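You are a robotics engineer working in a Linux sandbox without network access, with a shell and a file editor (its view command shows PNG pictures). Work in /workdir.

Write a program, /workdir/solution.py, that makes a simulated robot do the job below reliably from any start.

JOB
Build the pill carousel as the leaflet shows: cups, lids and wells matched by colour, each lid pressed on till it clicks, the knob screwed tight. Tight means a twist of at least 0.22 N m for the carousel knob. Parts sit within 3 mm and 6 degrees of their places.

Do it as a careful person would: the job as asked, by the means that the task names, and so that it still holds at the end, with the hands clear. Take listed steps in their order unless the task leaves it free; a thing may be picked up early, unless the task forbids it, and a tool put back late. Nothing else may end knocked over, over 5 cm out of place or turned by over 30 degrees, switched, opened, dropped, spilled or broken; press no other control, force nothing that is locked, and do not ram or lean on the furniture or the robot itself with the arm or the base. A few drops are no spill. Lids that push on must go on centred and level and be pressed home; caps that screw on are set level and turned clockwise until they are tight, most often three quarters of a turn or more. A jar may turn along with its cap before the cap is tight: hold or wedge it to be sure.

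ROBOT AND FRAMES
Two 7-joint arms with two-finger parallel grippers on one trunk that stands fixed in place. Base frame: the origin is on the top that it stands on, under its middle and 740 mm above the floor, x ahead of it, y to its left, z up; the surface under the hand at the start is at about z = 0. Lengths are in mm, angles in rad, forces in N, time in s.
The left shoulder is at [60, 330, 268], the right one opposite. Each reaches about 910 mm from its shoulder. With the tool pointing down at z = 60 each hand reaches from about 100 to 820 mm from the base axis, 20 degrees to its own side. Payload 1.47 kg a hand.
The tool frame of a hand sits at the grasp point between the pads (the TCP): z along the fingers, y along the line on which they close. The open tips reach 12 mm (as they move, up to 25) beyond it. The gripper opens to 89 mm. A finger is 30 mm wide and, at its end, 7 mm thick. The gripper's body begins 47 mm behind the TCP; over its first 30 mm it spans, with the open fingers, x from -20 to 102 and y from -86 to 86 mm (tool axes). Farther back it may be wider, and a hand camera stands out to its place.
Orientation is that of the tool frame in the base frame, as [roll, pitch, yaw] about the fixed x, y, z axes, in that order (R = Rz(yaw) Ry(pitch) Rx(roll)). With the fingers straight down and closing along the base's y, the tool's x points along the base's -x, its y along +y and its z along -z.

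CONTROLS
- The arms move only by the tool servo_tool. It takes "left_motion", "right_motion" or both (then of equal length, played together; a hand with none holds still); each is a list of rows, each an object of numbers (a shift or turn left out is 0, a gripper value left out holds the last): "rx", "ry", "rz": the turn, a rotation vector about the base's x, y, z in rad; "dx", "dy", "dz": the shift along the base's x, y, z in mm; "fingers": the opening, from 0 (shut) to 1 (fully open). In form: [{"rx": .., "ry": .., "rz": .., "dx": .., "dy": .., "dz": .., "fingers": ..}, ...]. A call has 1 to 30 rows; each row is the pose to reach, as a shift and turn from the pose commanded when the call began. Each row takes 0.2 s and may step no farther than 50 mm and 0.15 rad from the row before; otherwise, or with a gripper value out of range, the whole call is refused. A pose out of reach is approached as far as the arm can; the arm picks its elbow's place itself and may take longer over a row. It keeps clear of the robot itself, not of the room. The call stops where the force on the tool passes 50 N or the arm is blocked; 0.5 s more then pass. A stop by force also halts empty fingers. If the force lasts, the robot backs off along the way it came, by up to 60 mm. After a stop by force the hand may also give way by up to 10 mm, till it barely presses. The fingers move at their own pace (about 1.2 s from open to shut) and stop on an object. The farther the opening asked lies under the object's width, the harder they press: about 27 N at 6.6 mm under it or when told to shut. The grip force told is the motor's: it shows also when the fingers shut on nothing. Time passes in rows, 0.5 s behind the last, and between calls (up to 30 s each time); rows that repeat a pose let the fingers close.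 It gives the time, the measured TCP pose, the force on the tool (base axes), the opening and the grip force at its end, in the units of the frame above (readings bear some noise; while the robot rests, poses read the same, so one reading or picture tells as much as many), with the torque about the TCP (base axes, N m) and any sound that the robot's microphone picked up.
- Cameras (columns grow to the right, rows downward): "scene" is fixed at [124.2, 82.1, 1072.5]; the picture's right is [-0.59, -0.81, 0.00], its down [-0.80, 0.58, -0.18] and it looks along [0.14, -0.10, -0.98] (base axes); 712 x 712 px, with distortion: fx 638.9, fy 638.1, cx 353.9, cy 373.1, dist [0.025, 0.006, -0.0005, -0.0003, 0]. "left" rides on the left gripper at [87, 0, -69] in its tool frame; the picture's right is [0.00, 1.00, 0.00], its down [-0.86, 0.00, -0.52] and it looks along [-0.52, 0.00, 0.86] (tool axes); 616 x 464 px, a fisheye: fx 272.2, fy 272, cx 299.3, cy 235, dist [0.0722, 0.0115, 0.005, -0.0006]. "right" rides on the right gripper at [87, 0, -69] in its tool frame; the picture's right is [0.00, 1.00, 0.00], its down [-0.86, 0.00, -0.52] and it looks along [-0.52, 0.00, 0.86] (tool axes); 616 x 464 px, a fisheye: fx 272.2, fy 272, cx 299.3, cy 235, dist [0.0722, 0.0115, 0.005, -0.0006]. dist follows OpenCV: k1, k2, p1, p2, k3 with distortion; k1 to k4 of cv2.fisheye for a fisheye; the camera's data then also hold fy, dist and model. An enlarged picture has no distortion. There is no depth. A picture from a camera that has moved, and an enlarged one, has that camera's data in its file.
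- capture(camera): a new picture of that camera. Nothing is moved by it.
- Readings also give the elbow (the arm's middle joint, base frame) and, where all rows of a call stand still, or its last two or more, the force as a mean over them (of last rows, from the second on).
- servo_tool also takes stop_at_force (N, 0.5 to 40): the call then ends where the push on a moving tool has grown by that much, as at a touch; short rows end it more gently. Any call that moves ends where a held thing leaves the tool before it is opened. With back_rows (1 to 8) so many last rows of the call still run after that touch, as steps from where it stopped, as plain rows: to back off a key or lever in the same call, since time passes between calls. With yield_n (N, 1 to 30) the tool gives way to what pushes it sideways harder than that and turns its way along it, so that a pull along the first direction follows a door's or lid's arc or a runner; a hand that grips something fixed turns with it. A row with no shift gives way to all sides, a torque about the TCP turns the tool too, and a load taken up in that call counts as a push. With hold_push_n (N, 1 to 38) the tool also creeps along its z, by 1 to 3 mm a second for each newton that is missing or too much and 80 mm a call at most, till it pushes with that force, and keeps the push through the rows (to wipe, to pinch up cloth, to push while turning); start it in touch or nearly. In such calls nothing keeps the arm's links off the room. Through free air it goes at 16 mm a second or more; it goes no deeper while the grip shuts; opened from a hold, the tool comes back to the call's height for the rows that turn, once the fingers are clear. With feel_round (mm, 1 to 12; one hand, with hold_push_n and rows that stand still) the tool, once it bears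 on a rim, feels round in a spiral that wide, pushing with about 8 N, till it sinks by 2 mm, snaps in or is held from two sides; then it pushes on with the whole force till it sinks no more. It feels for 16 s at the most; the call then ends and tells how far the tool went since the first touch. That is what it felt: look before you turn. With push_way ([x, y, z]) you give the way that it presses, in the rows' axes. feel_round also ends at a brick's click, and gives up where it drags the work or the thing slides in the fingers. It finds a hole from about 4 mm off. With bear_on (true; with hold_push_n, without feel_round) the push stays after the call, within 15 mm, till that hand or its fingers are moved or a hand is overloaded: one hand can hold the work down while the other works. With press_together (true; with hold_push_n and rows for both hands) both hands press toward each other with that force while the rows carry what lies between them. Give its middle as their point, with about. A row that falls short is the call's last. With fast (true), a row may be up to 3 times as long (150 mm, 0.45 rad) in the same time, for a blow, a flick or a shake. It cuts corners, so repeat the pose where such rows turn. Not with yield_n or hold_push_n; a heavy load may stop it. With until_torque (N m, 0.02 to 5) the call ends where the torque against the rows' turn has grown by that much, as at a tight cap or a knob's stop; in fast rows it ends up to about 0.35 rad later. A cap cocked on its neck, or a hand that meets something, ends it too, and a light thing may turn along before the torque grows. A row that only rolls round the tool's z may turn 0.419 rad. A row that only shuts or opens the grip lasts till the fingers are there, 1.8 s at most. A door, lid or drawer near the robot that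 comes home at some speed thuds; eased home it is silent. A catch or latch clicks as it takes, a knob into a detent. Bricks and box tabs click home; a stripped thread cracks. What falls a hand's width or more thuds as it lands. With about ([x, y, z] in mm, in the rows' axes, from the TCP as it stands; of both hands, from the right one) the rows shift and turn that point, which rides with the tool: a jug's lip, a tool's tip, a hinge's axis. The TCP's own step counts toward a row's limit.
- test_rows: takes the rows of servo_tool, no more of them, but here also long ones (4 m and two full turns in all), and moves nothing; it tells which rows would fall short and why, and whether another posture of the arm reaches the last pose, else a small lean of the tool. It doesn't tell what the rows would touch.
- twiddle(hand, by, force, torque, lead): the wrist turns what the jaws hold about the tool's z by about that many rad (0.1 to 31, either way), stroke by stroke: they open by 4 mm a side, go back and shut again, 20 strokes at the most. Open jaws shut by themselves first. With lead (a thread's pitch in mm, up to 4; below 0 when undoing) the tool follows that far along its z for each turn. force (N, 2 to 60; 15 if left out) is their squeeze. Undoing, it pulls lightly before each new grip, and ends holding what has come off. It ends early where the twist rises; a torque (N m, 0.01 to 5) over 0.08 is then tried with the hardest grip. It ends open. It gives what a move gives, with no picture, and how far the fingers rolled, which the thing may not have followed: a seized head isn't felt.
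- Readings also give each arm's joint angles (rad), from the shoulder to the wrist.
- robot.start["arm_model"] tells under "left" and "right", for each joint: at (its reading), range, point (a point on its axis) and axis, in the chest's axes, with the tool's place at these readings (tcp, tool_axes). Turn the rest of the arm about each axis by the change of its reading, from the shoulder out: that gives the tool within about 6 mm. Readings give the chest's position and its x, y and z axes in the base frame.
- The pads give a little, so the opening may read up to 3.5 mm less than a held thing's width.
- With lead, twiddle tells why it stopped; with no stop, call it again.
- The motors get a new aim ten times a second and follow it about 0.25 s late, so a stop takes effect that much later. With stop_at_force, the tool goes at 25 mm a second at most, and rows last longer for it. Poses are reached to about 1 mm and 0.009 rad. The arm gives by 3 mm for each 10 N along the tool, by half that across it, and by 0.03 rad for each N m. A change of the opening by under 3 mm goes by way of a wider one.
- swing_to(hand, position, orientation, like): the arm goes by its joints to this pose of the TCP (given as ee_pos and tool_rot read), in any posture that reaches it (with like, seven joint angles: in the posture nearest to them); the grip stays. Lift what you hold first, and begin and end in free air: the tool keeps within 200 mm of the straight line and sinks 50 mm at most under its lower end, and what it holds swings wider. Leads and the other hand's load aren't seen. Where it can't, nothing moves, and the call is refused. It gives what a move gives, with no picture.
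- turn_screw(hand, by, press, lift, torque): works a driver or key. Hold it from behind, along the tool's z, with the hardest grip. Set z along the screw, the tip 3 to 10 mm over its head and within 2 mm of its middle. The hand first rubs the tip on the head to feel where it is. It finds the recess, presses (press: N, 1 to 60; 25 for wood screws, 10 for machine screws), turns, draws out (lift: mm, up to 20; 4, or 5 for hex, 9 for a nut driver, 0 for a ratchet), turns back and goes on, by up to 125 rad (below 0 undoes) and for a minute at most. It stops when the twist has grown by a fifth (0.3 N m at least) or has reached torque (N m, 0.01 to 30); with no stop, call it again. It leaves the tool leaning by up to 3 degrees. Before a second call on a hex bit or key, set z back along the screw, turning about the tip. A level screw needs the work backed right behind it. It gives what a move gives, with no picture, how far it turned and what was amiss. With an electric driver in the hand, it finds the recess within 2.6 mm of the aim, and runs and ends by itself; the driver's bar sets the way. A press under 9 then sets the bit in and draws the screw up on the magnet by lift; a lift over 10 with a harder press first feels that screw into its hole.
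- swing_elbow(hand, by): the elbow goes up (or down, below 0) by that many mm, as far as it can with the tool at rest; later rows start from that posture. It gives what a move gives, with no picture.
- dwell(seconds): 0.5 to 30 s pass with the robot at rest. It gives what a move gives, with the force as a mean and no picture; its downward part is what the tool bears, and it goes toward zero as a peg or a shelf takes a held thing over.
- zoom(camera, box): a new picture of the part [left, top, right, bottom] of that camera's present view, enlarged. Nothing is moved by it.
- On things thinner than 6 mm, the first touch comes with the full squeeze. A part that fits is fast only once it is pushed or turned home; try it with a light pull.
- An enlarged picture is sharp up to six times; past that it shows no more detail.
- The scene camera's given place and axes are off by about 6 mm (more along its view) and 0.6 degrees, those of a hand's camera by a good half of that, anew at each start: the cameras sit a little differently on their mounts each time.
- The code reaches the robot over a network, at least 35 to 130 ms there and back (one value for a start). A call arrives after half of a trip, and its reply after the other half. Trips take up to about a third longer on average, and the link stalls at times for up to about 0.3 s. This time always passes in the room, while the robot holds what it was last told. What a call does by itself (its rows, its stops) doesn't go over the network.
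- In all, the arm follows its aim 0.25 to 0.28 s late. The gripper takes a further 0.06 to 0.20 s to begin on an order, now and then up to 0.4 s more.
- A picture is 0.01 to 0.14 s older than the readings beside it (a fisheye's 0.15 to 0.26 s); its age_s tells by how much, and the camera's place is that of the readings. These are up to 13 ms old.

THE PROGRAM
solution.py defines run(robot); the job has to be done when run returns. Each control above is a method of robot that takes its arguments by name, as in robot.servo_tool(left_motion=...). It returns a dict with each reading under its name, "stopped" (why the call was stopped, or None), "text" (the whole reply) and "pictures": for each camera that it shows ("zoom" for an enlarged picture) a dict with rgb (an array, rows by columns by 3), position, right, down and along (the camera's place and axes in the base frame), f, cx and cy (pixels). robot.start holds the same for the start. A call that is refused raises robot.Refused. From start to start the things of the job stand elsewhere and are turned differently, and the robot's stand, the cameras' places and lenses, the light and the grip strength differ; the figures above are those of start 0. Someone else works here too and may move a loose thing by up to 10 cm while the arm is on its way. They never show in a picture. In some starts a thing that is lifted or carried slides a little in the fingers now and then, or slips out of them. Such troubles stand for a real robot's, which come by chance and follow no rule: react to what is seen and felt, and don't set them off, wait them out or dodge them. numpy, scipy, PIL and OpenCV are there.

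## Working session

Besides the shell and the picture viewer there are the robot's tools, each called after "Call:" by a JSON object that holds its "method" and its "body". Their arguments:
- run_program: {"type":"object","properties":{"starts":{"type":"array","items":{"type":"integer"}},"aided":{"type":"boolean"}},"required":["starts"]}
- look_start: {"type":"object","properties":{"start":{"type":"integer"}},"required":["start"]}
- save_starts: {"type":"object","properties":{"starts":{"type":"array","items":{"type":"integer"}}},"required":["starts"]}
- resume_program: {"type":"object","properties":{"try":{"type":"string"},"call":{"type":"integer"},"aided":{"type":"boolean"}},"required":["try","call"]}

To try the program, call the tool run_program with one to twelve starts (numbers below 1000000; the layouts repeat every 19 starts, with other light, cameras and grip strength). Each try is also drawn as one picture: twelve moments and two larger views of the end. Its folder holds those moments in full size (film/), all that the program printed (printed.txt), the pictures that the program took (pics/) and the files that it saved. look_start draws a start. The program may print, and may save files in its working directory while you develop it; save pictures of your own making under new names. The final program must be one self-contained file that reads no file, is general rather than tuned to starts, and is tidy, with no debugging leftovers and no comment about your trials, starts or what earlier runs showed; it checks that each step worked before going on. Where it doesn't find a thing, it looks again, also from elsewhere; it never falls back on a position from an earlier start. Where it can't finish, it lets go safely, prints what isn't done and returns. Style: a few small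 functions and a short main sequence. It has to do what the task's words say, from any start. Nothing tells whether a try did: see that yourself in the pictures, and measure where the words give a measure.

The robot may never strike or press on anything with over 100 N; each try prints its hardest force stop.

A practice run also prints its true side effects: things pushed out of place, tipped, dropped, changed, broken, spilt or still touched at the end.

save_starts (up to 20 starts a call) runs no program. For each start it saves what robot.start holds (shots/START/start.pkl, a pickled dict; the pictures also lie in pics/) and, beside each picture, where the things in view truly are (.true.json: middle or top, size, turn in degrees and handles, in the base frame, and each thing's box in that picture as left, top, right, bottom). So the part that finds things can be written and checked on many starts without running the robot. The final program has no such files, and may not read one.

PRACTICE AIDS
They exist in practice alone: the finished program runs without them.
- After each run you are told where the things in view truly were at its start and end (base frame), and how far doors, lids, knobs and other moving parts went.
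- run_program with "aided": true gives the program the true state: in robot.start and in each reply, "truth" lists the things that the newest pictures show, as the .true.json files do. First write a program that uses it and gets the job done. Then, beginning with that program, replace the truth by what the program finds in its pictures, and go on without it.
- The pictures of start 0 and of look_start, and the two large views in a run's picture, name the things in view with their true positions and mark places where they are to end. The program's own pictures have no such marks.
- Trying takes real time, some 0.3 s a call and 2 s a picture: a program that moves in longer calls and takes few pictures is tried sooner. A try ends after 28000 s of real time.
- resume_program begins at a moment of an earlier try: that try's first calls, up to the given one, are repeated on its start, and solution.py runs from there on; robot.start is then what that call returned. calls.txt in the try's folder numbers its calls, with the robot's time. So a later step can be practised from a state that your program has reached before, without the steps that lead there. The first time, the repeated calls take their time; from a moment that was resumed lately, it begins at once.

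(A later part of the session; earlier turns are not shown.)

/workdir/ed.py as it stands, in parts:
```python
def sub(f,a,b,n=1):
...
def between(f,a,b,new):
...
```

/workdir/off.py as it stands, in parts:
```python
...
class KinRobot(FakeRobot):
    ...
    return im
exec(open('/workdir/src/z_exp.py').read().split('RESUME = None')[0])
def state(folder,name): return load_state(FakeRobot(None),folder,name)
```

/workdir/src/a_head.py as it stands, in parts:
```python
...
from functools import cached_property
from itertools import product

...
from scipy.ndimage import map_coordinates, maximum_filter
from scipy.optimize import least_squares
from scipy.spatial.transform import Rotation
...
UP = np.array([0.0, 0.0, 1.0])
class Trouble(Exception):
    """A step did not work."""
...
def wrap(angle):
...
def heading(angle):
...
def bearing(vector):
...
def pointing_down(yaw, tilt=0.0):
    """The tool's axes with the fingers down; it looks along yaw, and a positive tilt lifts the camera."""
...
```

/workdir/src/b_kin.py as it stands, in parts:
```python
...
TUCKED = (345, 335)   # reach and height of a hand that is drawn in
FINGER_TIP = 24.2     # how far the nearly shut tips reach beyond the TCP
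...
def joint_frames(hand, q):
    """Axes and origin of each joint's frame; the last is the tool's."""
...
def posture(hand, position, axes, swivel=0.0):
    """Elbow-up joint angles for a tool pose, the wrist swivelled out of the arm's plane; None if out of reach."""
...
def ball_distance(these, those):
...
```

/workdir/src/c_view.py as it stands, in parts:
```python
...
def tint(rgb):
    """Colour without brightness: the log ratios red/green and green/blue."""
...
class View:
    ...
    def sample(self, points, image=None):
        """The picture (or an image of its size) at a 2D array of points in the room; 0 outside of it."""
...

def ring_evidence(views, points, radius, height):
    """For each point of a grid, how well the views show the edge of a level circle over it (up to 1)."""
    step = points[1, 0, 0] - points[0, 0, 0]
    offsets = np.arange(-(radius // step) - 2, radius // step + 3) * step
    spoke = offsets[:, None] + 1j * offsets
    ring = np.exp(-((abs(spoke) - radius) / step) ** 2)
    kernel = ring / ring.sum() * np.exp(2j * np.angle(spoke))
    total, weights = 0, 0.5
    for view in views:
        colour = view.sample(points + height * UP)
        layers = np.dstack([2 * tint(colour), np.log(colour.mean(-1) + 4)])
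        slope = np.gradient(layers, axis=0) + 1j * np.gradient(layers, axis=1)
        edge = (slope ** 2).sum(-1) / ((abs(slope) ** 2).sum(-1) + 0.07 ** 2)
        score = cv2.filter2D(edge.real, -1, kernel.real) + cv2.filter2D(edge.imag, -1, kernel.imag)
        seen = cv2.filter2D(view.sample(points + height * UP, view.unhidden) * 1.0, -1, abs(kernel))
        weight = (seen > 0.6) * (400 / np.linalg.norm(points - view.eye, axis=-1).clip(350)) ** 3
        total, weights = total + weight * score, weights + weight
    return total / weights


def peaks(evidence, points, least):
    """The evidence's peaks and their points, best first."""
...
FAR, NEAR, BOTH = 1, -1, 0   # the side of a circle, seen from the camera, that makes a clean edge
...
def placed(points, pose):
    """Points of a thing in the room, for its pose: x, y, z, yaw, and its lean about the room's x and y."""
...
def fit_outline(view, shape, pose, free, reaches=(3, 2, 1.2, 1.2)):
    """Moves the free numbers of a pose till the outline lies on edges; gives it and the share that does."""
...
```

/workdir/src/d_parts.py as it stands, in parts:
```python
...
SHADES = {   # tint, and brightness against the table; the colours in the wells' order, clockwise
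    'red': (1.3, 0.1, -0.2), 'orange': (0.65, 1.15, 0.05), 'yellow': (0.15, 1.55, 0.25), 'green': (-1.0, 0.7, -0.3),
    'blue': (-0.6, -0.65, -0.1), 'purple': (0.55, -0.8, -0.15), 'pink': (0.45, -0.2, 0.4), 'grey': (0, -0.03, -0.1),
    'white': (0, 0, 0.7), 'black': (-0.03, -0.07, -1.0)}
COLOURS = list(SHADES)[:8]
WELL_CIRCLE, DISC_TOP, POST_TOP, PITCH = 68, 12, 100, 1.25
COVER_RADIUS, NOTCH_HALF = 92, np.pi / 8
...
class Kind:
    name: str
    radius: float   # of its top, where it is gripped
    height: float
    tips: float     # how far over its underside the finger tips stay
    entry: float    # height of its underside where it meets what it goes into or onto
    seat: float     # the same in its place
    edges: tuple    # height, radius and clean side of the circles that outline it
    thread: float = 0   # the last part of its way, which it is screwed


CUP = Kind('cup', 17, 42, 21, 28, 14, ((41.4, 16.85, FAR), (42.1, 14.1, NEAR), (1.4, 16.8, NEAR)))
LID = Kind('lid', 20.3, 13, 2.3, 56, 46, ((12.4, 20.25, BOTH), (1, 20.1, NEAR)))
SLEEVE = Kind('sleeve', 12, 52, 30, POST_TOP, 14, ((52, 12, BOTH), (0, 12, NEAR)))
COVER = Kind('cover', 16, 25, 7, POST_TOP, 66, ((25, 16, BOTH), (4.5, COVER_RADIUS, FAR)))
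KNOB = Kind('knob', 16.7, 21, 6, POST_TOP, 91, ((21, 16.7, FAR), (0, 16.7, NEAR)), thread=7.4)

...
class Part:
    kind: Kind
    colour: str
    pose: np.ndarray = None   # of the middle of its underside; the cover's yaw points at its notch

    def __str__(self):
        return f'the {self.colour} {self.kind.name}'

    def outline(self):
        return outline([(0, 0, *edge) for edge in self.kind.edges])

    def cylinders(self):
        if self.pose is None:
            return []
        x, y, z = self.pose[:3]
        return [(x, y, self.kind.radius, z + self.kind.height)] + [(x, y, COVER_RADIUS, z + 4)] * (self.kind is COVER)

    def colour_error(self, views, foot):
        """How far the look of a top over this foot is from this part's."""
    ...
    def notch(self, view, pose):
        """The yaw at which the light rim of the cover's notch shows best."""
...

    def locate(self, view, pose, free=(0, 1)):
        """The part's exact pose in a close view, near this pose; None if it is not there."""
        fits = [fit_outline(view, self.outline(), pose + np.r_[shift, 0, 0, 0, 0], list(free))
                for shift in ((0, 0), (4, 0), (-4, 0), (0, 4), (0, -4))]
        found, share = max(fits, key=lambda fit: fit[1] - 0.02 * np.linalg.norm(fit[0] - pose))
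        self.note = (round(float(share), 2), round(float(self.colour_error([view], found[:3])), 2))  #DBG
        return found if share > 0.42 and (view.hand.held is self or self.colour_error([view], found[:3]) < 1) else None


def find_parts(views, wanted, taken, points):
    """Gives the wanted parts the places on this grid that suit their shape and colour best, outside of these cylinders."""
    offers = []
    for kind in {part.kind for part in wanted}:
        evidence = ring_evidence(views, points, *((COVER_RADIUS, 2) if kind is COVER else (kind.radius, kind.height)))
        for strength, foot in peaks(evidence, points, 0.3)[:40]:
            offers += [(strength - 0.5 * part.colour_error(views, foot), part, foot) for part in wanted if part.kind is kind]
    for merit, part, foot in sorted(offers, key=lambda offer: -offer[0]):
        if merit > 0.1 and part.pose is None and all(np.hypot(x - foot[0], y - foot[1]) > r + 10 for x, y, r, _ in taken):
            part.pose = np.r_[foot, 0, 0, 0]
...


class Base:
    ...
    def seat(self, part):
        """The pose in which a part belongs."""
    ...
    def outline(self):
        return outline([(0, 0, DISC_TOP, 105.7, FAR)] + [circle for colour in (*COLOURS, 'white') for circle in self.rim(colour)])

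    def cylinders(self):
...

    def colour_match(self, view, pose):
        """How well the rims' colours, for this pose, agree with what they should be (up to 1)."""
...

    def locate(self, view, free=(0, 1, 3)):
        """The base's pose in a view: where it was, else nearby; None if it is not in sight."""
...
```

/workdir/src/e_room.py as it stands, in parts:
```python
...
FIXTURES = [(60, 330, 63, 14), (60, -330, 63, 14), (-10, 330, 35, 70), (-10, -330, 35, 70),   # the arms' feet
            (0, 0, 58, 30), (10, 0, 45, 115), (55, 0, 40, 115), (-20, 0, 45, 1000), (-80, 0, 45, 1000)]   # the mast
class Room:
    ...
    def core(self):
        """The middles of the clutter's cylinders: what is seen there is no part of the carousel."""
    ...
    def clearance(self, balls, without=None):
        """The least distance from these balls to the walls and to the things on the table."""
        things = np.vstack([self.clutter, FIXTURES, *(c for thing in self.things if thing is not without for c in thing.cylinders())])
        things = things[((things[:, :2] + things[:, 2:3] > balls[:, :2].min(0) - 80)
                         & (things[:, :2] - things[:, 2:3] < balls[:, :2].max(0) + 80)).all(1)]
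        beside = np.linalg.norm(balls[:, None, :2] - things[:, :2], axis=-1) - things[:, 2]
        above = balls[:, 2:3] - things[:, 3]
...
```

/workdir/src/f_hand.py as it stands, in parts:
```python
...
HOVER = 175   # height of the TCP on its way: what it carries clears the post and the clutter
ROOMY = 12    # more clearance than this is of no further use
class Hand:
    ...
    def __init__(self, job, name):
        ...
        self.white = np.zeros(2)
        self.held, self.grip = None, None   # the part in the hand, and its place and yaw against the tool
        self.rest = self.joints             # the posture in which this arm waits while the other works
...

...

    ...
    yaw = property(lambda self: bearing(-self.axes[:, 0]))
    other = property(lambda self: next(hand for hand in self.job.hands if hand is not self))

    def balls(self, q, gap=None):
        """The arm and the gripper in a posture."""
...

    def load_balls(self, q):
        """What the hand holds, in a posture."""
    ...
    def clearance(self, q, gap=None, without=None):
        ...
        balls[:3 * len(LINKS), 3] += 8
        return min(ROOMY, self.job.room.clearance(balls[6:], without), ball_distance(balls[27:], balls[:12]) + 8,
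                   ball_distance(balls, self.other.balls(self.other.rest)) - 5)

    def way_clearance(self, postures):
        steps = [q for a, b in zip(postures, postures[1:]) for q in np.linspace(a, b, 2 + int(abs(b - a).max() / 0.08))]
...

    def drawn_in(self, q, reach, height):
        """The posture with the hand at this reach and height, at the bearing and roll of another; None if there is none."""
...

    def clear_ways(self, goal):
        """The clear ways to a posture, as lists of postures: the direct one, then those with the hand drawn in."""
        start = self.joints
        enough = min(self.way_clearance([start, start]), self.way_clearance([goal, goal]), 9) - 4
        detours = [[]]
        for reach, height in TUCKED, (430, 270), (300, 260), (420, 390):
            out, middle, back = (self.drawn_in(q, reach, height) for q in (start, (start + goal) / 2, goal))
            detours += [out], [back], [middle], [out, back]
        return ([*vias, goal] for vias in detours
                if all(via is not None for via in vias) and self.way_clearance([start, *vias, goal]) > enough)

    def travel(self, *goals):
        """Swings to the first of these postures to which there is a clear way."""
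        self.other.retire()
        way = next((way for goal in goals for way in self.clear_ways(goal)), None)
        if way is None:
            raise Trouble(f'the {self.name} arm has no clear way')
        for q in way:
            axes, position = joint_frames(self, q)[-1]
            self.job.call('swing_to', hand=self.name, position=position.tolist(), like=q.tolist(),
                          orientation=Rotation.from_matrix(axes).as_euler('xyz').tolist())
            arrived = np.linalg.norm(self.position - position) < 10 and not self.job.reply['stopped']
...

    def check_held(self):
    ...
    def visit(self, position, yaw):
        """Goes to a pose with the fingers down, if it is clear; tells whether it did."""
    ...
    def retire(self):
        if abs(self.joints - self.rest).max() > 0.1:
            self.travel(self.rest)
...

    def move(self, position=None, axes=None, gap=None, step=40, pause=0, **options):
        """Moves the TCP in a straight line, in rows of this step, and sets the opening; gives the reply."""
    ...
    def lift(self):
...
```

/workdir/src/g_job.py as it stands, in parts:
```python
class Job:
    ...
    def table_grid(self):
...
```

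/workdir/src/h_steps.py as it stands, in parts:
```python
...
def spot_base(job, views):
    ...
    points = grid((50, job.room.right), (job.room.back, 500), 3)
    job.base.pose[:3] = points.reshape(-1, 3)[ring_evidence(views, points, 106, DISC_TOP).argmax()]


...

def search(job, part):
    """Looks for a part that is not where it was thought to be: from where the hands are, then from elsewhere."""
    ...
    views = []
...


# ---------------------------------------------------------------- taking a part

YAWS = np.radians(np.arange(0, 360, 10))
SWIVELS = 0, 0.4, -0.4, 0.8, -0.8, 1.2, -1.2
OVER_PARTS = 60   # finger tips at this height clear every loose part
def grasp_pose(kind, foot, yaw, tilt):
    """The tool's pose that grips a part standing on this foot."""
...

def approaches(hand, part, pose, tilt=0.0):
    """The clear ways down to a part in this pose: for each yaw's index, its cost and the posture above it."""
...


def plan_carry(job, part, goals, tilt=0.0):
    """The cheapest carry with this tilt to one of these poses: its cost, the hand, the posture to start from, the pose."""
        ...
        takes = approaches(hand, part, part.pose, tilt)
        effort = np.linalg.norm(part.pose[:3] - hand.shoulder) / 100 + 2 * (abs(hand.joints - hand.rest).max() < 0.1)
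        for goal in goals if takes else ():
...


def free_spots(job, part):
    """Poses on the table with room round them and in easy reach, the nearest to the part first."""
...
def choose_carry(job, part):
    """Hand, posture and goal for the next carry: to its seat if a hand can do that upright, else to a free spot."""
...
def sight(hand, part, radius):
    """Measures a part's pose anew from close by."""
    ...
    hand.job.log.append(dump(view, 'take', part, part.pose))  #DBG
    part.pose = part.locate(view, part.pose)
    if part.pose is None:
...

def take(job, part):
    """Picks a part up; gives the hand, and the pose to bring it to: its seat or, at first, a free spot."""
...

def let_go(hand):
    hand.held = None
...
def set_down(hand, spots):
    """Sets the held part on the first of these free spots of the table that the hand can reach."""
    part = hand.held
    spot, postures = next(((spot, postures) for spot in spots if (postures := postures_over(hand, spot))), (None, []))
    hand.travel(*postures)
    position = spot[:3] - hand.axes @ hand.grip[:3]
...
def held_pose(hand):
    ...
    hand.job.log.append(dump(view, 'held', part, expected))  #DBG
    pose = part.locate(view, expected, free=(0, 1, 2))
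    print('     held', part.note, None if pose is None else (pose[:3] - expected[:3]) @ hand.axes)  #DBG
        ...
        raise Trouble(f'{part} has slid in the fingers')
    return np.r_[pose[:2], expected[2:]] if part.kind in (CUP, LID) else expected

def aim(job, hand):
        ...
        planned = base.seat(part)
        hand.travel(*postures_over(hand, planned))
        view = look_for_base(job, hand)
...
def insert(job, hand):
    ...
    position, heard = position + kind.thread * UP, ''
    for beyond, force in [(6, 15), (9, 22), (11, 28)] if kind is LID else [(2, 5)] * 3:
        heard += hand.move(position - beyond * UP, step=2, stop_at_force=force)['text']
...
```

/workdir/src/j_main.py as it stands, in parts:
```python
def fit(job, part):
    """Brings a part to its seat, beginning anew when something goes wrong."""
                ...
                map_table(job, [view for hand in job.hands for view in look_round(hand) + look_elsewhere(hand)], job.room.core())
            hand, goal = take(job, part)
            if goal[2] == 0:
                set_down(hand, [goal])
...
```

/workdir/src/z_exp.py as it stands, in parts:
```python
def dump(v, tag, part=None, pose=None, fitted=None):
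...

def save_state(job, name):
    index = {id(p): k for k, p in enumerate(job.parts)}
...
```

View /workdir/v/a.png

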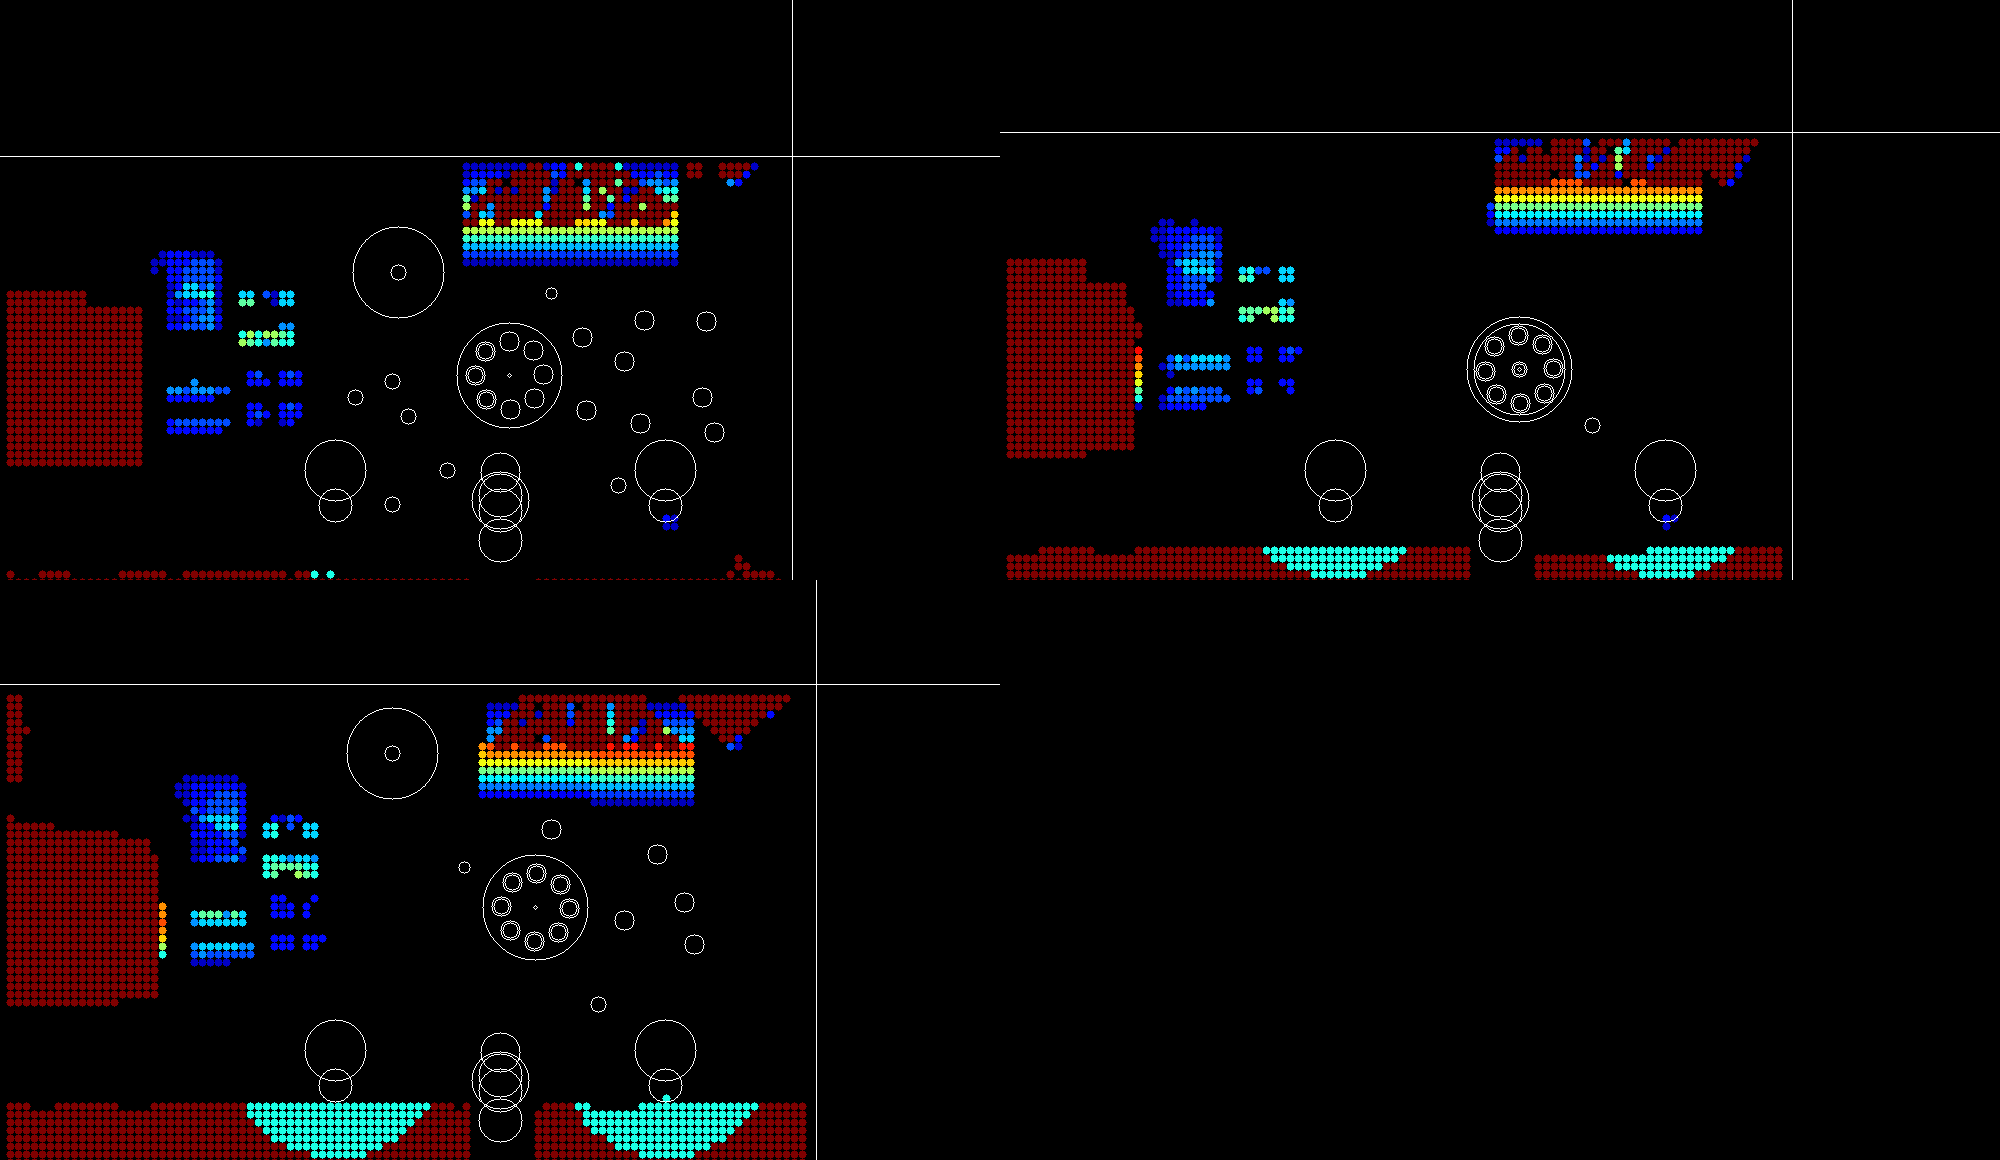

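```bash
cd /workdir; cp -r src old/src4; python -c "import scipy,cv2;print(scipy.__version__,cv2.__version__)"; cat > e3.py <<'E'
from ed import *
sub('a_head.py','from scipy.optimize import least_squares','from scipy.optimize import differential_evolution, least_squares')
sub('a_head.py','from itertools import product','from itertools import chain, product')
# room
between('e_room.py',"        things = things[((things","        beside =","""        margin = things[:, 2:3] + balls[:, 3].max() + 40
        things = things[((things[:, :2] + margin > balls[:, :2].min(0)) & (things[:, :2] - margin < balls[:, :2].max(0))).all(1)]
""")
# hand
sub('f_hand.py',"""        return min(ROOMY, self.job.room.clearance(balls[6:], without), ball_distance(balls[27:], balls[:12]) + 8,
                   ball_distance(balls, self.other.balls(self.other.rest)) - 5)
""","""        body = balls[balls[:, 3] > 10]
        return min(ROOMY, self.job.room.clearance(balls[6:], without), (body[:, 2] - body[:, 3]).min() - 3,
                   ball_distance(balls[27:], balls[:12]) + 8, ball_distance(balls, self.other.balls(self.other.rest)) - 5)
""")
sub('f_hand.py',"how far the arm in this posture","how far the arm in this posture") if False else None
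between('f_hand.py','    def way_clearance(','    def drawn_in','''    def carrying_clearance(self, q):
        return min(self.clearance(q), self.job.room.clearance(self.load_balls(q)) if self.held else ROOMY)

''')
between('f_hand.py','    def clear_ways(','    def travel','''    def clear_ways(self, goal):
        """The clear ways to a posture, as lists of postures: direct, with the hand drawn in, or by a random detour."""
        start, random = self.joints, self.job.random
        enough = min(self.carrying_clearance(start), self.carrying_clearance(goal), 9) - 4
        lowest = min(self.position[2], HOVER) - 35

        def clear(postures):
            steps = [q for a, b in zip(postures, postures[1:]) for q in np.linspace(a, b, 2 + int(abs(b - a).max() / 0.06))]
            return all(joint_frames(self, q)[-1][1][2] > lowest and self.carrying_clearance(q) > enough
                       for q in random.permutation(steps))

        detours = [[]]
        for reach, height in TUCKED, (430, 270), (300, 260):
            out, middle, back = (self.drawn_in(q, reach, height) for q in (start, (start + goal) / 2, goal))
            detours += [out], [back], [middle], [out, back]
        for spread in np.linspace(0, 0.5, 300):
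            via = start + random.random(7) * (goal - start) + random.normal(0, spread, 7)
            detours.append([via.clip(self.limits[:, 0] + 0.1, self.limits[:, 1] - 0.1)])
        return ([*vias, goal] for vias in detours if all(via is not None for via in vias) and clear([start, *vias, goal]))

''')
sub('f_hand.py',"# the part in the hand, and its place and yaw against the tool","# the part in the hand; its foot and yaw against the tool, and the tool's tilt")
# steps
between('h_steps.py','def search(job, part):','# ---------------------------------------------------------------- taking','')
between('h_steps.py','def approaches(','def plan_carry','''def way_down(hand, part, position, axes):
    """The cheapest clear way down to a pose of the tool at a part: its cost and the posture above; None if there is none."""
    best = None
    for swivel in SWIVELS:
        if best and best[0] < 6 * abs(swivel) - ROOMY + 2:
            break
        low, high = (posture(hand, np.r_[position[:2], z], axes, swivel) for z in (position[2], HOVER))
        if low is not None and high is not None:
            room = min(hand.clearance(q, 2 * part.kind.radius + 14, part) for q in (low, (low + high) / 2, high))
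            cost = 6 * abs(swivel) + 0.5 * abs(high[6]) - room + hand.job.random.uniform(0, 2 * hand.job.failures)
            if room > 1.5 and (best is None or cost < best[0]):
                best = cost, high
    return best


def approaches(hand, part, pose, tilt):
    """The clear ways down to a part that stands in this pose, by the index of their yaw."""
    ways = [way_down(hand, part, *grasp_pose(part.kind, pose[:3], yaw, tilt)) for yaw in YAWS + pose[3]]
    return {index: way for index, way in enumerate(ways) if way}


''')
between('h_steps.py','def take(job, part):','def let_go','''def pick_up(hand, part, position, foot, tilt):
    """Lowers the open fingers to a position, grips and lifts; the part is to stand on this foot with this tilt of the tool."""
    for over in part.kind.height - part.kind.tips + 4, 0:
        if hand.move(position + over * UP, step=4, stop_at_force=5)['stopped']:
            raise Trouble(f'the fingers met something on the way down to {part}')
    hand.move(gap=0)
    hand.held, hand.grip = part, np.r_[(foot - hand.position) @ hand.axes * (1, 0, 1), part.pose[3] - hand.yaw, tilt]
    print(f'{hand.job.reply["time"]:.0f} take', part, hand.name, part.pose, getattr(part, 'note', ''), 'tilt %.2f' % np.arcsin(hand.axes[2, 0]), 'gap', hand.gap, 'grip', (foot - hand.position) @ hand.axes)  #DBG
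    part.pose = None
    hand.check_held()
    hand.lift()


def take(job, part):
    """Picks an upright part up; gives the hand, and the pose to bring it to: its seat or, at first, a free spot."""
    hand, above, goal = choose_carry(job, part)
    hand.travel(above)
    if part.kind is COVER:
        view = sight(hand, part, 105)
        part.pose[3] = part.notch(view, part.pose)
        hand, above, goal = choose_carry(job, part)
        hand.travel(above)
    axes = hand.commanded[1]
    yaw, tilt = bearing(-axes[:, 0]), np.arcsin(axes[2, 0])
    position, _ = grasp_pose(part.kind, part.pose[:3], yaw, tilt)
    hand.move(position + (OVER_PARTS - part.kind.tips) * UP, gap=2 * part.kind.radius + 14, step=20, pause=2)
    sight(hand, part, 40)
    pick_up(hand, part, grasp_pose(part.kind, part.pose[:3], yaw, tilt)[0], part.pose[:3], tilt)
    return hand, goal


def postures_over(hand, part, grip, goal):
    """The postures from which a part in this grip can be lowered to a pose, best first."""
    yaws = [goal[3] - grip[3]] if part.kind is COVER and goal[2] > 0 else YAWS
    ways = [way_down(hand, part, goal[:3] - axes @ grip[:3], axes) for axes in (pointing_down(yaw, grip[4]) for yaw in yaws)]
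    return [q for _, q in sorted(filter(None, ways), key=lambda way: way[0] + 0.5 * abs(way[1][6] - hand.joints[6]))][:6]


''')
sub('h_steps.py',"""    spot, postures = next(((spot, postures) for spot in spots if (postures := postures_over(hand, spot))), (None, []))
""","""    spot, postures = next(((spot, ways) for spot in spots if (ways := postures_over(hand, part, hand.grip, spot))), (None, []))
""")
sub('h_steps.py',"hand.travel(*postures_over(hand, planned))","hand.travel(*postures_over(hand, part, hand.grip, planned))")
between('h_steps.py',"    pose = part.locate(view, expected, free=(0, 1, 2))","    return np.r_[pose[:2], expected","""    pose, share = fit_outline(view, part.outline(), expected, [0, 1, 2], (2, 1.5, 1.2, 1.2))
    print('     held %.2f' % share, (pose[:3] - expected[:3]) @ hand.axes)  #DBG
    if share < 0.45 or np.linalg.norm(pose - expected) > 3:
        raise Trouble(f'{part} has slid in the fingers')
""")
sub('h_steps.py',"[(6, 15), (9, 22), (11, 28)] if kind is LID else [(2, 5)] * 3","[(6, 15), (10, 20), (14, 25)] if kind is LID else [(7, 4)] * 3")
between('d_parts.py','    def locate(self, view, pose, free=(0, 1)):','def find_parts','''    def locate(self, view):
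        """The part's exact pose in a close view; None if it is not there."""
        fits = [fit_outline(view, self.outline(), self.pose + np.r_[shift, 0, 0, 0, 0], [0, 1])
                for shift in ((0, 0), (4, 0), (-4, 0), (0, 4), (0, -4))]
        found, share = max(fits, key=lambda fit: fit[1])
        self.note = (round(float(share), 2), round(float(self.colour_error([view], found[:3])), 2))  #DBG
        return found if share > 0.45 and self.colour_error([view], found[:3]) < 1 else None


''')
sub('h_steps.py',"part.locate(view, part.pose)","part.locate(view)")
sub('d_parts.py',"    pose: np.ndarray = None   # of the middle of its underside; the cover's yaw points at its notch\n","    pose: np.ndarray = None   # of the middle of its underside; the cover's yaw points at its notch\n    fallen: bool = False      # it may not be upright\n")
sub('d_parts.py',"""    def cylinders(self):
        if self.pose is None:""","""    def cylinders(self, colours=SHADES):
        if self.pose is None or self.colour not in colours:""")
between('d_parts.py',"    def cylinders(self):\n        wells","    def colour_match",'''    def cylinders(self, colours=SHADES):
        wells = [(*placed(self.spot(colour), self.pose)[:2], 20.7, 30) for colour in COLOURS if colour in colours]
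        on_it = [cylinder for part in self.fitted for cylinder in replace(part, pose=self.seat(part)).cylinders(colours)]
        return [(*self.pose[:2], BASE_RADIUS, DISC_TOP), (*self.pose[:2], 5, POST_TOP)] * ('white' in colours) + wells + on_it

''')
sub('d_parts.py',"WELL_CIRCLE, DISC_TOP, POST_TOP, PITCH = 68, 12, 100, 1.25","BASE_RADIUS, WELL_CIRCLE, DISC_TOP, POST_TOP, PITCH = 105.7, 68, 12, 100, 1.25")
sub('d_parts.py',"DISC_TOP, 105.7, FAR","DISC_TOP, BASE_RADIUS, FAR",0)
sub('d_parts.py',"points, 106, DISC_TOP","points, BASE_RADIUS, DISC_TOP",0)
sub('h_steps.py',"points, 106, DISC_TOP","points, BASE_RADIUS, DISC_TOP",0)
sub('d_parts.py',"    thread: float = 0   # the last","    hollow: tuple   # radius of its opening, and the end that has it (1 the top, -1 the underside)\n    thread: float = 0   # the last")
sub('d_parts.py',"(1.4, 16.8, NEAR)))","(1.4, 16.8, NEAR)), (14.1, 1))")
sub('d_parts.py',"(1, 20.1, NEAR)))","(1, 20.1, NEAR)), (17.3, -1))")
sub('d_parts.py',"(0, 12, NEAR)))","(0, 12, NEAR)), ())")
sub('d_parts.py',"(4.5, COVER_RADIUS, FAR)))","(4.5, COVER_RADIUS, FAR)), ())")
sub('d_parts.py',"(0, 16.7, NEAR)), thread","(0, 16.7, NEAR)), (5, -1), thread")
sub('j_main.py',"""            hand, goal = take(job, part)
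            if goal""","""            if part.pose is None or part.fallen:
                recover(job, part)
            hand, goal = take(job, part)
            if goal""")
open('src/i_fall.py','w').write('''# ---------------------------------------------------------------- a part that has fallen or was moved

NEUTRALS = {'grey': (-9, 0.3), 'white': (-0.6, 9), 'black': (-9, -0.3)}   # their range of brightness against the table
AROUND = heading(np.arange(16) * np.pi / 8)


def body(kind):
    """Radius and height of the cylinder that makes a part's silhouette."""
    return (COVER_RADIUS, 4.5) if kind is COVER else (kind.radius, kind.height)


def half_height(radius, height, lean):
    """How high the middle of a leaning cylinder is over its lowest point."""
    return radius * abs(np.sin(lean)) + height / 2 * abs(np.cos(lean))


def lean_pose(middle, height, lean, toward):
    """The pose of a part with this middle, its top leaning toward a bearing."""
    axis = np.sin(lean) * heading(toward) + np.cos(lean) * UP
    return np.r_[middle - height / 2 * axis, 0, lean * heading(toward + np.pi / 2)[:2]]


def silhouette(view, radius, height, pose, scale=1):
    """A cylinder in a view, as a mask."""
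    pixels = scale * view.pixels(placed(np.vstack([radius * AROUND, radius * AROUND + height * UP]), pose))
    mask = np.zeros((scale * np.array(view.rgb.shape[:2])).astype(int), np.uint8)
    return cv2.fillConvexPoly(mask, cv2.convexHull((16 * pixels).clip(-1e6, 1e6).astype(np.int32)), 1, shift=4)


def likeness(job, view, part):
    """For each pixel: 1 where it looks like the part and no known thing explains that, -1 on bare table."""
    table, seen = view.table() > 0, (tint(view.rgb) - view.hand.white)[..., None, :]
    palette = np.array([SHADES[colour][:2] for colour in COLOURS] + [view.hand.table_tint - view.hand.white])
    strength = ((seen * palette).sum(-1) / (palette ** 2).sum(-1)).clip(0.7, 1.2)
    nearest = np.linalg.norm(seen - strength[..., None] * palette, axis=-1).argmin(-1)
    own, alike = nearest == COLOURS.index('grey' if part.colour in NEUTRALS else part.colour), [part.colour]
    if part.colour in NEUTRALS:
        light = np.log((view.rgb.mean(-1) + 1) / view.table_light())
        own &= (light > NEUTRALS[part.colour][0]) & (light < NEUTRALS[part.colour][1])
        own |= (light < -1.3) & (part.kind is KNOB)
        alike = [] if part.kind is KNOB else NEUTRALS
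    result = np.where(table, -1, np.where(own, 1, -0.3)) * view.unhidden
    for x, y, radius, top in (c for thing in job.room.things if thing is not part for c in thing.cylinders(alike)):
        if radius != BASE_RADIUS or part.colour == 'white':
            result[(silhouette(view, radius + 2, top + 1, np.r_[x, y, 0, 0, 0, 0]) > 0) & (own | (result > -1))] = 0
    return result.astype(np.float32)


def likely_places(job, views, part):
    """Points at which these whole pictures show a patch of the part's look and size, best first."""
    points, (radius, height) = job.table_grid()[::2, ::2], body(part.kind)
    size = np.sqrt(radius * max(radius, height / 2)) / 4   # in steps of the grid
    allowed = np.ones(points.shape[:2], bool)
    for x, y, r, _ in [*job.room.core(), *FIXTURES]:
        allowed &= np.hypot(points[..., 0] - x, points[..., 1] - y) > r + 10
    images, places = [likeness(job, view, part) for view in views], []
    for level in 12, 40, 70:
        total, weights = 0, 0.3
        for view, image in zip(views, images):
            patch, seen = (view.sample(points + level * UP, layer) for layer in (image.clip(0), np.float32(image != 0)))
            inner, outer, seen = (cv2.GaussianBlur(layer, (0, 0), k * size) for layer, k in ((patch, 0.5), (patch, 2), (seen, 0.5)))
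            weight = seen * (300 / np.linalg.norm(points - view.eye, axis=-1).clip(300)) ** 3
            total, weights = total + weight * (inner - outer) / (seen + 0.1), weights + weight
        over_base = np.linalg.norm(points - job.base.pose[:3], axis=-1) < BASE_RADIUS + radius
        places += peaks(total / weights * (allowed & (over_base | (level < 20))), points + level * UP, 0.12)
    print('  places', [(round(float(s), 2), p) for s, p in sorted(places, key=lambda place: -place[0])[:4]])  #DBG
    return [point for _, point in sorted(places, key=lambda place: -place[0])]


def views_round(job, place, radius):
    """Enlarged pictures of a place from up to three sides."""
    views, taken = [], []
    for hand in sorted(job.hands, key=lambda hand: np.linalg.norm(place - hand.shoulder) + 150 * hand.resting):
        for yaw in hand.yaw + np.radians([0, 120, -120, 150, -150, 90, -90, 180, 60, -60, 30, -30]):
            if len(views) < 3 and all(abs(wrap(yaw - other)) > 1.4 for other in taken) and any(
                    hand.visit(place - back * heading(yaw) + (HOVER + 10) * UP - place[2] * UP / 2, yaw) for back in (60, 10, 120, -50)):
                views.append(hand.look(place, radius))
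                taken.append(yaw)
    return views


def hollow_evidence(views, kind, pose):
    """How well the views show an opening in the end that this pose has on top: above 0 if they do, below if not."""
    shares, top = [], placed(kind.height * UP, pose)
    for view in views:
        if (view.eye - top) @ (top - pose[:3]) > 0.2 * kind.height * np.linalg.norm(view.eye - top):
            fitted, _ = fit_outline(view, outline([(0, 0, kind.height - 0.5, kind.radius, BOTH)]), pose, [0, 1], (2.5, 1.5))
            shares.append(fit_outline(view, outline([(0, 0, kind.height, kind.hollow[0], BOTH)]), fitted, [0, 1], (1.2, 1))[1])
    print('     hollow', np.array(shares))  #DBG
    return np.mean(shares) - 0.25 if shares else 0


def fit_silhouette(job, views, part, place):
    """The part's pose in these close views of a place, standing, lying or anyhow; None if it is not there."""
    radius, height = body(part.kind)
    images = [cv2.resize(likeness(job, view, part), (view.rgb.shape[1] // 4, view.rgb.shape[0] // 4), interpolation=cv2.INTER_AREA)
              for view in views]

    def middle(x, y, lift, lean, toward):
        return np.array([x, y, lift + half_height(radius, height, lean)])

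    def masks(values, more=0):
        pose = lean_pose(middle(*values), height + 2 * more, *values[3:])
        return [silhouette(view, radius + more, height + 2 * more, pose, 0.25) for view in views]

    def cost(values):
        return -sum(image[mask > 0].sum() * np.sum((view.eye - middle(*values)) ** 2) / view.lens['f'] ** 2
                    for view, image, mask in zip(views, images, masks(values)))

    reach = [(place[k] - 30 - radius / 3, place[k] + 30 + radius / 3) for k in (0, 1)]
    attitudes = [(1, (0, 0), (0, 0), (0, 0)), (0.93, (0, 70), (0, 0.7 if part.kind is COVER else np.pi / 2), (-4, 4))]
    attitudes += [(1, (0, 0), (np.pi / 2, np.pi / 2), (-2, 2))] * (part.kind is not COVER)
    fits = [(weight, differential_evolution(cost, reach + bounds, seed=0, maxiter=60, tol=0.002, polish=False))
            for weight, *bounds in attitudes]
    values = min(fits, key=lambda fit: fit[0] * fit[1].fun)[1].x
    inside = np.mean([image[mask > 0].sum() / (np.count_nonzero(image[mask > 0]) + 20) for image, mask in zip(images, masks(values))])
    beside = np.mean([(image[wide > mask] > 0.5).sum() / ((wide > mask).sum() + 1) for image, mask, wide in zip(images, masks(values, 2), masks(values, 8))])
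    print('  silhouette', part, len(views), values, [round(fit.fun) for _, fit in fits], 'inside %.2f beside %.2f' % (inside, beside))  #DBG
    if inside - beside < 0.35:
        return None
    poses = [lean_pose(middle(*values), height, lean, values[4]) for lean in (values[3], values[3] - np.pi)]
    if part.kind.hollow and part.kind.hollow[1] * np.subtract(*(hollow_evidence(views, part.kind, pose) for pose in poses)) < 0:
        return poses[1]
    return poses[0]


def inspect(job, part, place):
    """Looks at a place from all round; gives the part's pose there, or None."""
    views = views_round(job, place, 40 + body(part.kind)[0])
    job.log += [dict(dump(view, 'inspect', part, place), things=things_now(job)) for view in views]  #DBG
    return fit_silhouette(job, views, part, place) if len(views) > 1 else None


def search(job, part):
    """Looks for a part, from where the hands are and then from elsewhere; gives its pose."""
    views, tried = [], []
    at_work = [(lambda hand: [hand.look()], hand) for hand in job.hands if not hand.resting]
    for look, hand in at_work + list(product((look_round, look_elsewhere), job.hands)):
        views += look(hand)
        job.log += [dict(dump(view, 'search', part), things=things_now(job)) for view in views if not hasattr(view, 'logged') and not setattr(view, 'logged', 1)]  #DBG
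        for place in likely_places(job, views, part)[:4]:
            if all(np.linalg.norm((place - other)[:2]) > 25 for other in tried):
                tried.append(place)
                pose = inspect(job, part, place)
                if pose is not None:
                    return pose
    raise Trouble(f'{part} is not to be found')


def pinch(kind, axis, stances, margin):
    """The place for a part's middle, in the tool's axes, at which the pads cover most of its axis; None if too little.

    In each stance, a tilt of the tool and a lean of the part, the finger tips stay over the part's lowest point."""
    x, z = np.mgrid[-20:21:2, 0:40:1][..., None]
    along = np.arange(-kind.height / 2, kind.height / 2)
    covered = ((abs(x + along * axis[0]) < 13) & (abs(z + along * axis[2] - 10) < 13)).sum(-1, keepdims=True).clip(0, 22)
    for (tilt, lean), least in zip(stances, (margin, 2)):
        lowest = half_height(kind.radius, kind.height, lean) - x * np.sin(tilt) - 15 * abs(np.sin(tilt)) - (FINGER_TIP - z) * np.cos(tilt)
        covered = covered * (lowest > least + 5 * (kind is COVER))
    best = (covered - 0.05 * np.hypot(x, z - 15)).argmax()
    return np.array([x.flat[best], 0, z.flat[best]]) if covered.flat[best] > 6 else None


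def plan_turn(job, part, new_lean, margin):
    """A way to set a leaning part on a free spot with a new lean: the hand, its posture above, its position and grip."""
    axis = placed(UP, part.pose) - part.pose[:3]
    middle, lean = part.pose[:3] + part.kind.height / 2 * axis, np.arccos(axis[2].clip(-1, 1))
    sides = [(bearing(axis), 1), (bearing(-axis), -1)] if np.sin(lean) > 0.05 else product(YAWS[::2], (1, -1))
    plans = []
    for hand, (yaw, sign), tilt in product(job.hands, sides, np.arange(-0.7, 1.15, 0.1)):
        axes, new_tilt = pointing_down(yaw, tilt), tilt + sign * (new_lean - lean)
        offset = pinch(part.kind, axis @ axes, [(tilt, lean), (new_tilt, new_lean)], margin)
        if offset is not None and -0.75 < new_tilt < 1.15 and (part.kind is not COVER or abs(new_tilt) < 0.15):
            way = way_down(hand, part, middle - axes @ offset, axes)
            foot = offset - half_height(part.kind.radius, part.kind.height, new_lean) * pointing_down(0, new_tilt)[2]
            if way:
                plans.append((way[0] + 4 * (tilt ** 2 + new_tilt ** 2), hand, way[1], middle - axes @ offset, np.r_[foot, 0, new_tilt]))
    spots = free_spots(job, part)[:30:10]
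    return next((plan[1:] for plan in sorted(plans, key=lambda plan: plan[0])[:8]
                 if any(postures_over(plan[1], part, plan[4], spot) for spot in spots)), None)


def turn_over(job, part, leans):
    """Sets a leaning part on a free spot, with the first of these leans that a hand can give it."""
    plan = next(filter(None, (plan_turn(job, part, lean, margin) for lean in leans for margin in (2, 8, 14))), None)
    if plan is None:
        raise Trouble(f'no hand can reach {part} as it lies')
    hand, above, position, grip = plan
    spots = free_spots(job, part)
    hand.travel(above)
    hand.move(position + OVER_PARTS * UP, gap=2 * part.kind.radius + 14, step=20, pause=2)
    pick_up(hand, part, position, position + hand.commanded[1] @ grip[:3], grip[4])
    set_down(hand, spots[:30:10] + spots)


def recover(job, part):
    """Finds a part that is not where it was, and stands it upright if it has fallen over."""
    for _ in range(5):
        seen = None if part.pose is None else inspect(job, part, part.pose[:3] + 15 * UP)
        part.fallen, part.pose = True, None
        part.pose = search(job, part) if seen is None else seen
        lean = np.linalg.norm(part.pose[4:])
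        if lean == 0:
            part.fallen = False
            return
        quarters = round(lean / (np.pi / 2))
        turn_over(job, part, sorted({max(quarters - 1, 0) * np.pi / 2, quarters * np.pi / 2}))
    raise Trouble(f'{part} does not stand upright')


''')
sub('c_view.py',"""

def ring_evidence""",'''
    def table_light(self):
        """The brightness of the bare table, in this picture or else in the hand's first."""
        table = self.table() > 0
        return np.median(self.rgb.mean(-1)[table]) + 1 if table.mean() > 0.02 else self.hand.first_view.table_light()


def ring_evidence''')
sub('f_hand.py',"    other = property(","    resting = property(lambda self: abs(self.joints - self.rest).max() < 0.1)\n    other = property(")
sub('f_hand.py',"if abs(self.joints - self.rest).max() > 0.1:","if not self.resting:")
sub('h_steps.py',"2 * (abs(hand.joints - hand.rest).max() < 0.1)","2 * hand.resting")
sub('a_head.py','from itertools import chain, product','from itertools import product')
sub('z_exp.py',"def save_state","def things_now(job):\n    return job.base.pose.copy(), len(job.base.fitted), [None if p.pose is None else p.pose.copy() for p in job.parts], job.room.back, job.room.right, job.room.clutter\n\n\ndef save_state")
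E
python e3.py; mv src/i_knob.py src/k_knob.py; mv src/j_main.py src/m_main.py; sed -i '1i # ---------------------------------------------------------------- the knob\n' src/k_knob.py; sed -i '1i # ---------------------------------------------------------------- the whole job\n' src/m_main.py; sh build.sh; tail -4 src/g_job.py; export OMP_NUM_THREADS=1
cat > t7.py <<'E'
from off import *
import sys,time
for folder,n,carry in ('029_start26',3,0),('029_start29',18,0),('029_start19',10,1),('018_start4',4,1):
    job=state(folder,n); job.robot=KinRobot(job.robot.start); job.robot.r=dict(job.reply,text='',stopped=None); job.reply=job.robot.r
    part=job.loose[0]
    if folder=='018_start4': part.pose=np.r_[255,299,0,0,0,0.]
    hand,goal,spot=choose_carry(job,part); print(folder,part,part.pose[:2],hand.name,goal,spot[:3]); t=time.time()
    hand.travel(goal); axes=hand.axes; tilt=np.arcsin(axes[2,0]); pos,_=grasp_pose(part.kind,part.pose[:3],hand.yaw,tilt)
    hand.held,hand.grip=part,np.r_[(part.pose[:3]-pos)@axes,0,tilt]; part.pose=None; job.robot.r[hand.name+'_finger_gap']=2*part.kind.radius; job.reply=job.robot.r
    hand.travel(*postures_over(hand,part,hand.grip,spot)); print(job.robot.log,time.time()-t)
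E
python t7.py | grep -v "swing_to"
```

```text
1.16.1 4.12.0
    def table_grid(self):
        return grid((-130, self.room.right), (self.room.back, self.base.pose[1] + 620), 2)


029_start26 the red cup [ -8. 216.] left [ 2.12 -0.77 -0.01  2.81 -0.    1.56  0.02] [330. 291.   0.]
[('left', array([ 52., 110., 232.])), ('left', array([ -9., 214., 175.])), ('left', array([272., 205., 153.])), ('left', array([333., 291., 175.]))] 2.9983513355255127
029_start29 the black knob [ 150. -184.] right [ 0.9  -0.9   0.24  2.86  0.06  1.39 -0.56] [ 330. -284.    0.]
[('left', array([323., 553., 335.])), ('right', array([ 150., -182.,  175.])), ('right', array([ 332., -284.,  175.]))] 1.1437232494354248
029_start19 the orange lid [ 260. -316.] right [ 0.09 -0.7  -0.04  2.76 -0.01  1.33  0.07] [ 330. -482.    0.]
[('right', array([ 262., -316.,  175.])), ('right', array([ 331., -483.,  175.]))] 0.84627366065979
018_start4 the grey cup [255. 299.] right [ 0.68  1.05  1.2   1.11 -0.95  1.51 -0.08] [331.8  -10.49  14.  ]
[('left', array([324., 552., 335.])), ('right', array([255., 299., 175.])), ('right', array([366., 123., 418.])), ('right', array([332., -10., 175.]))] 1.085261344909668
```

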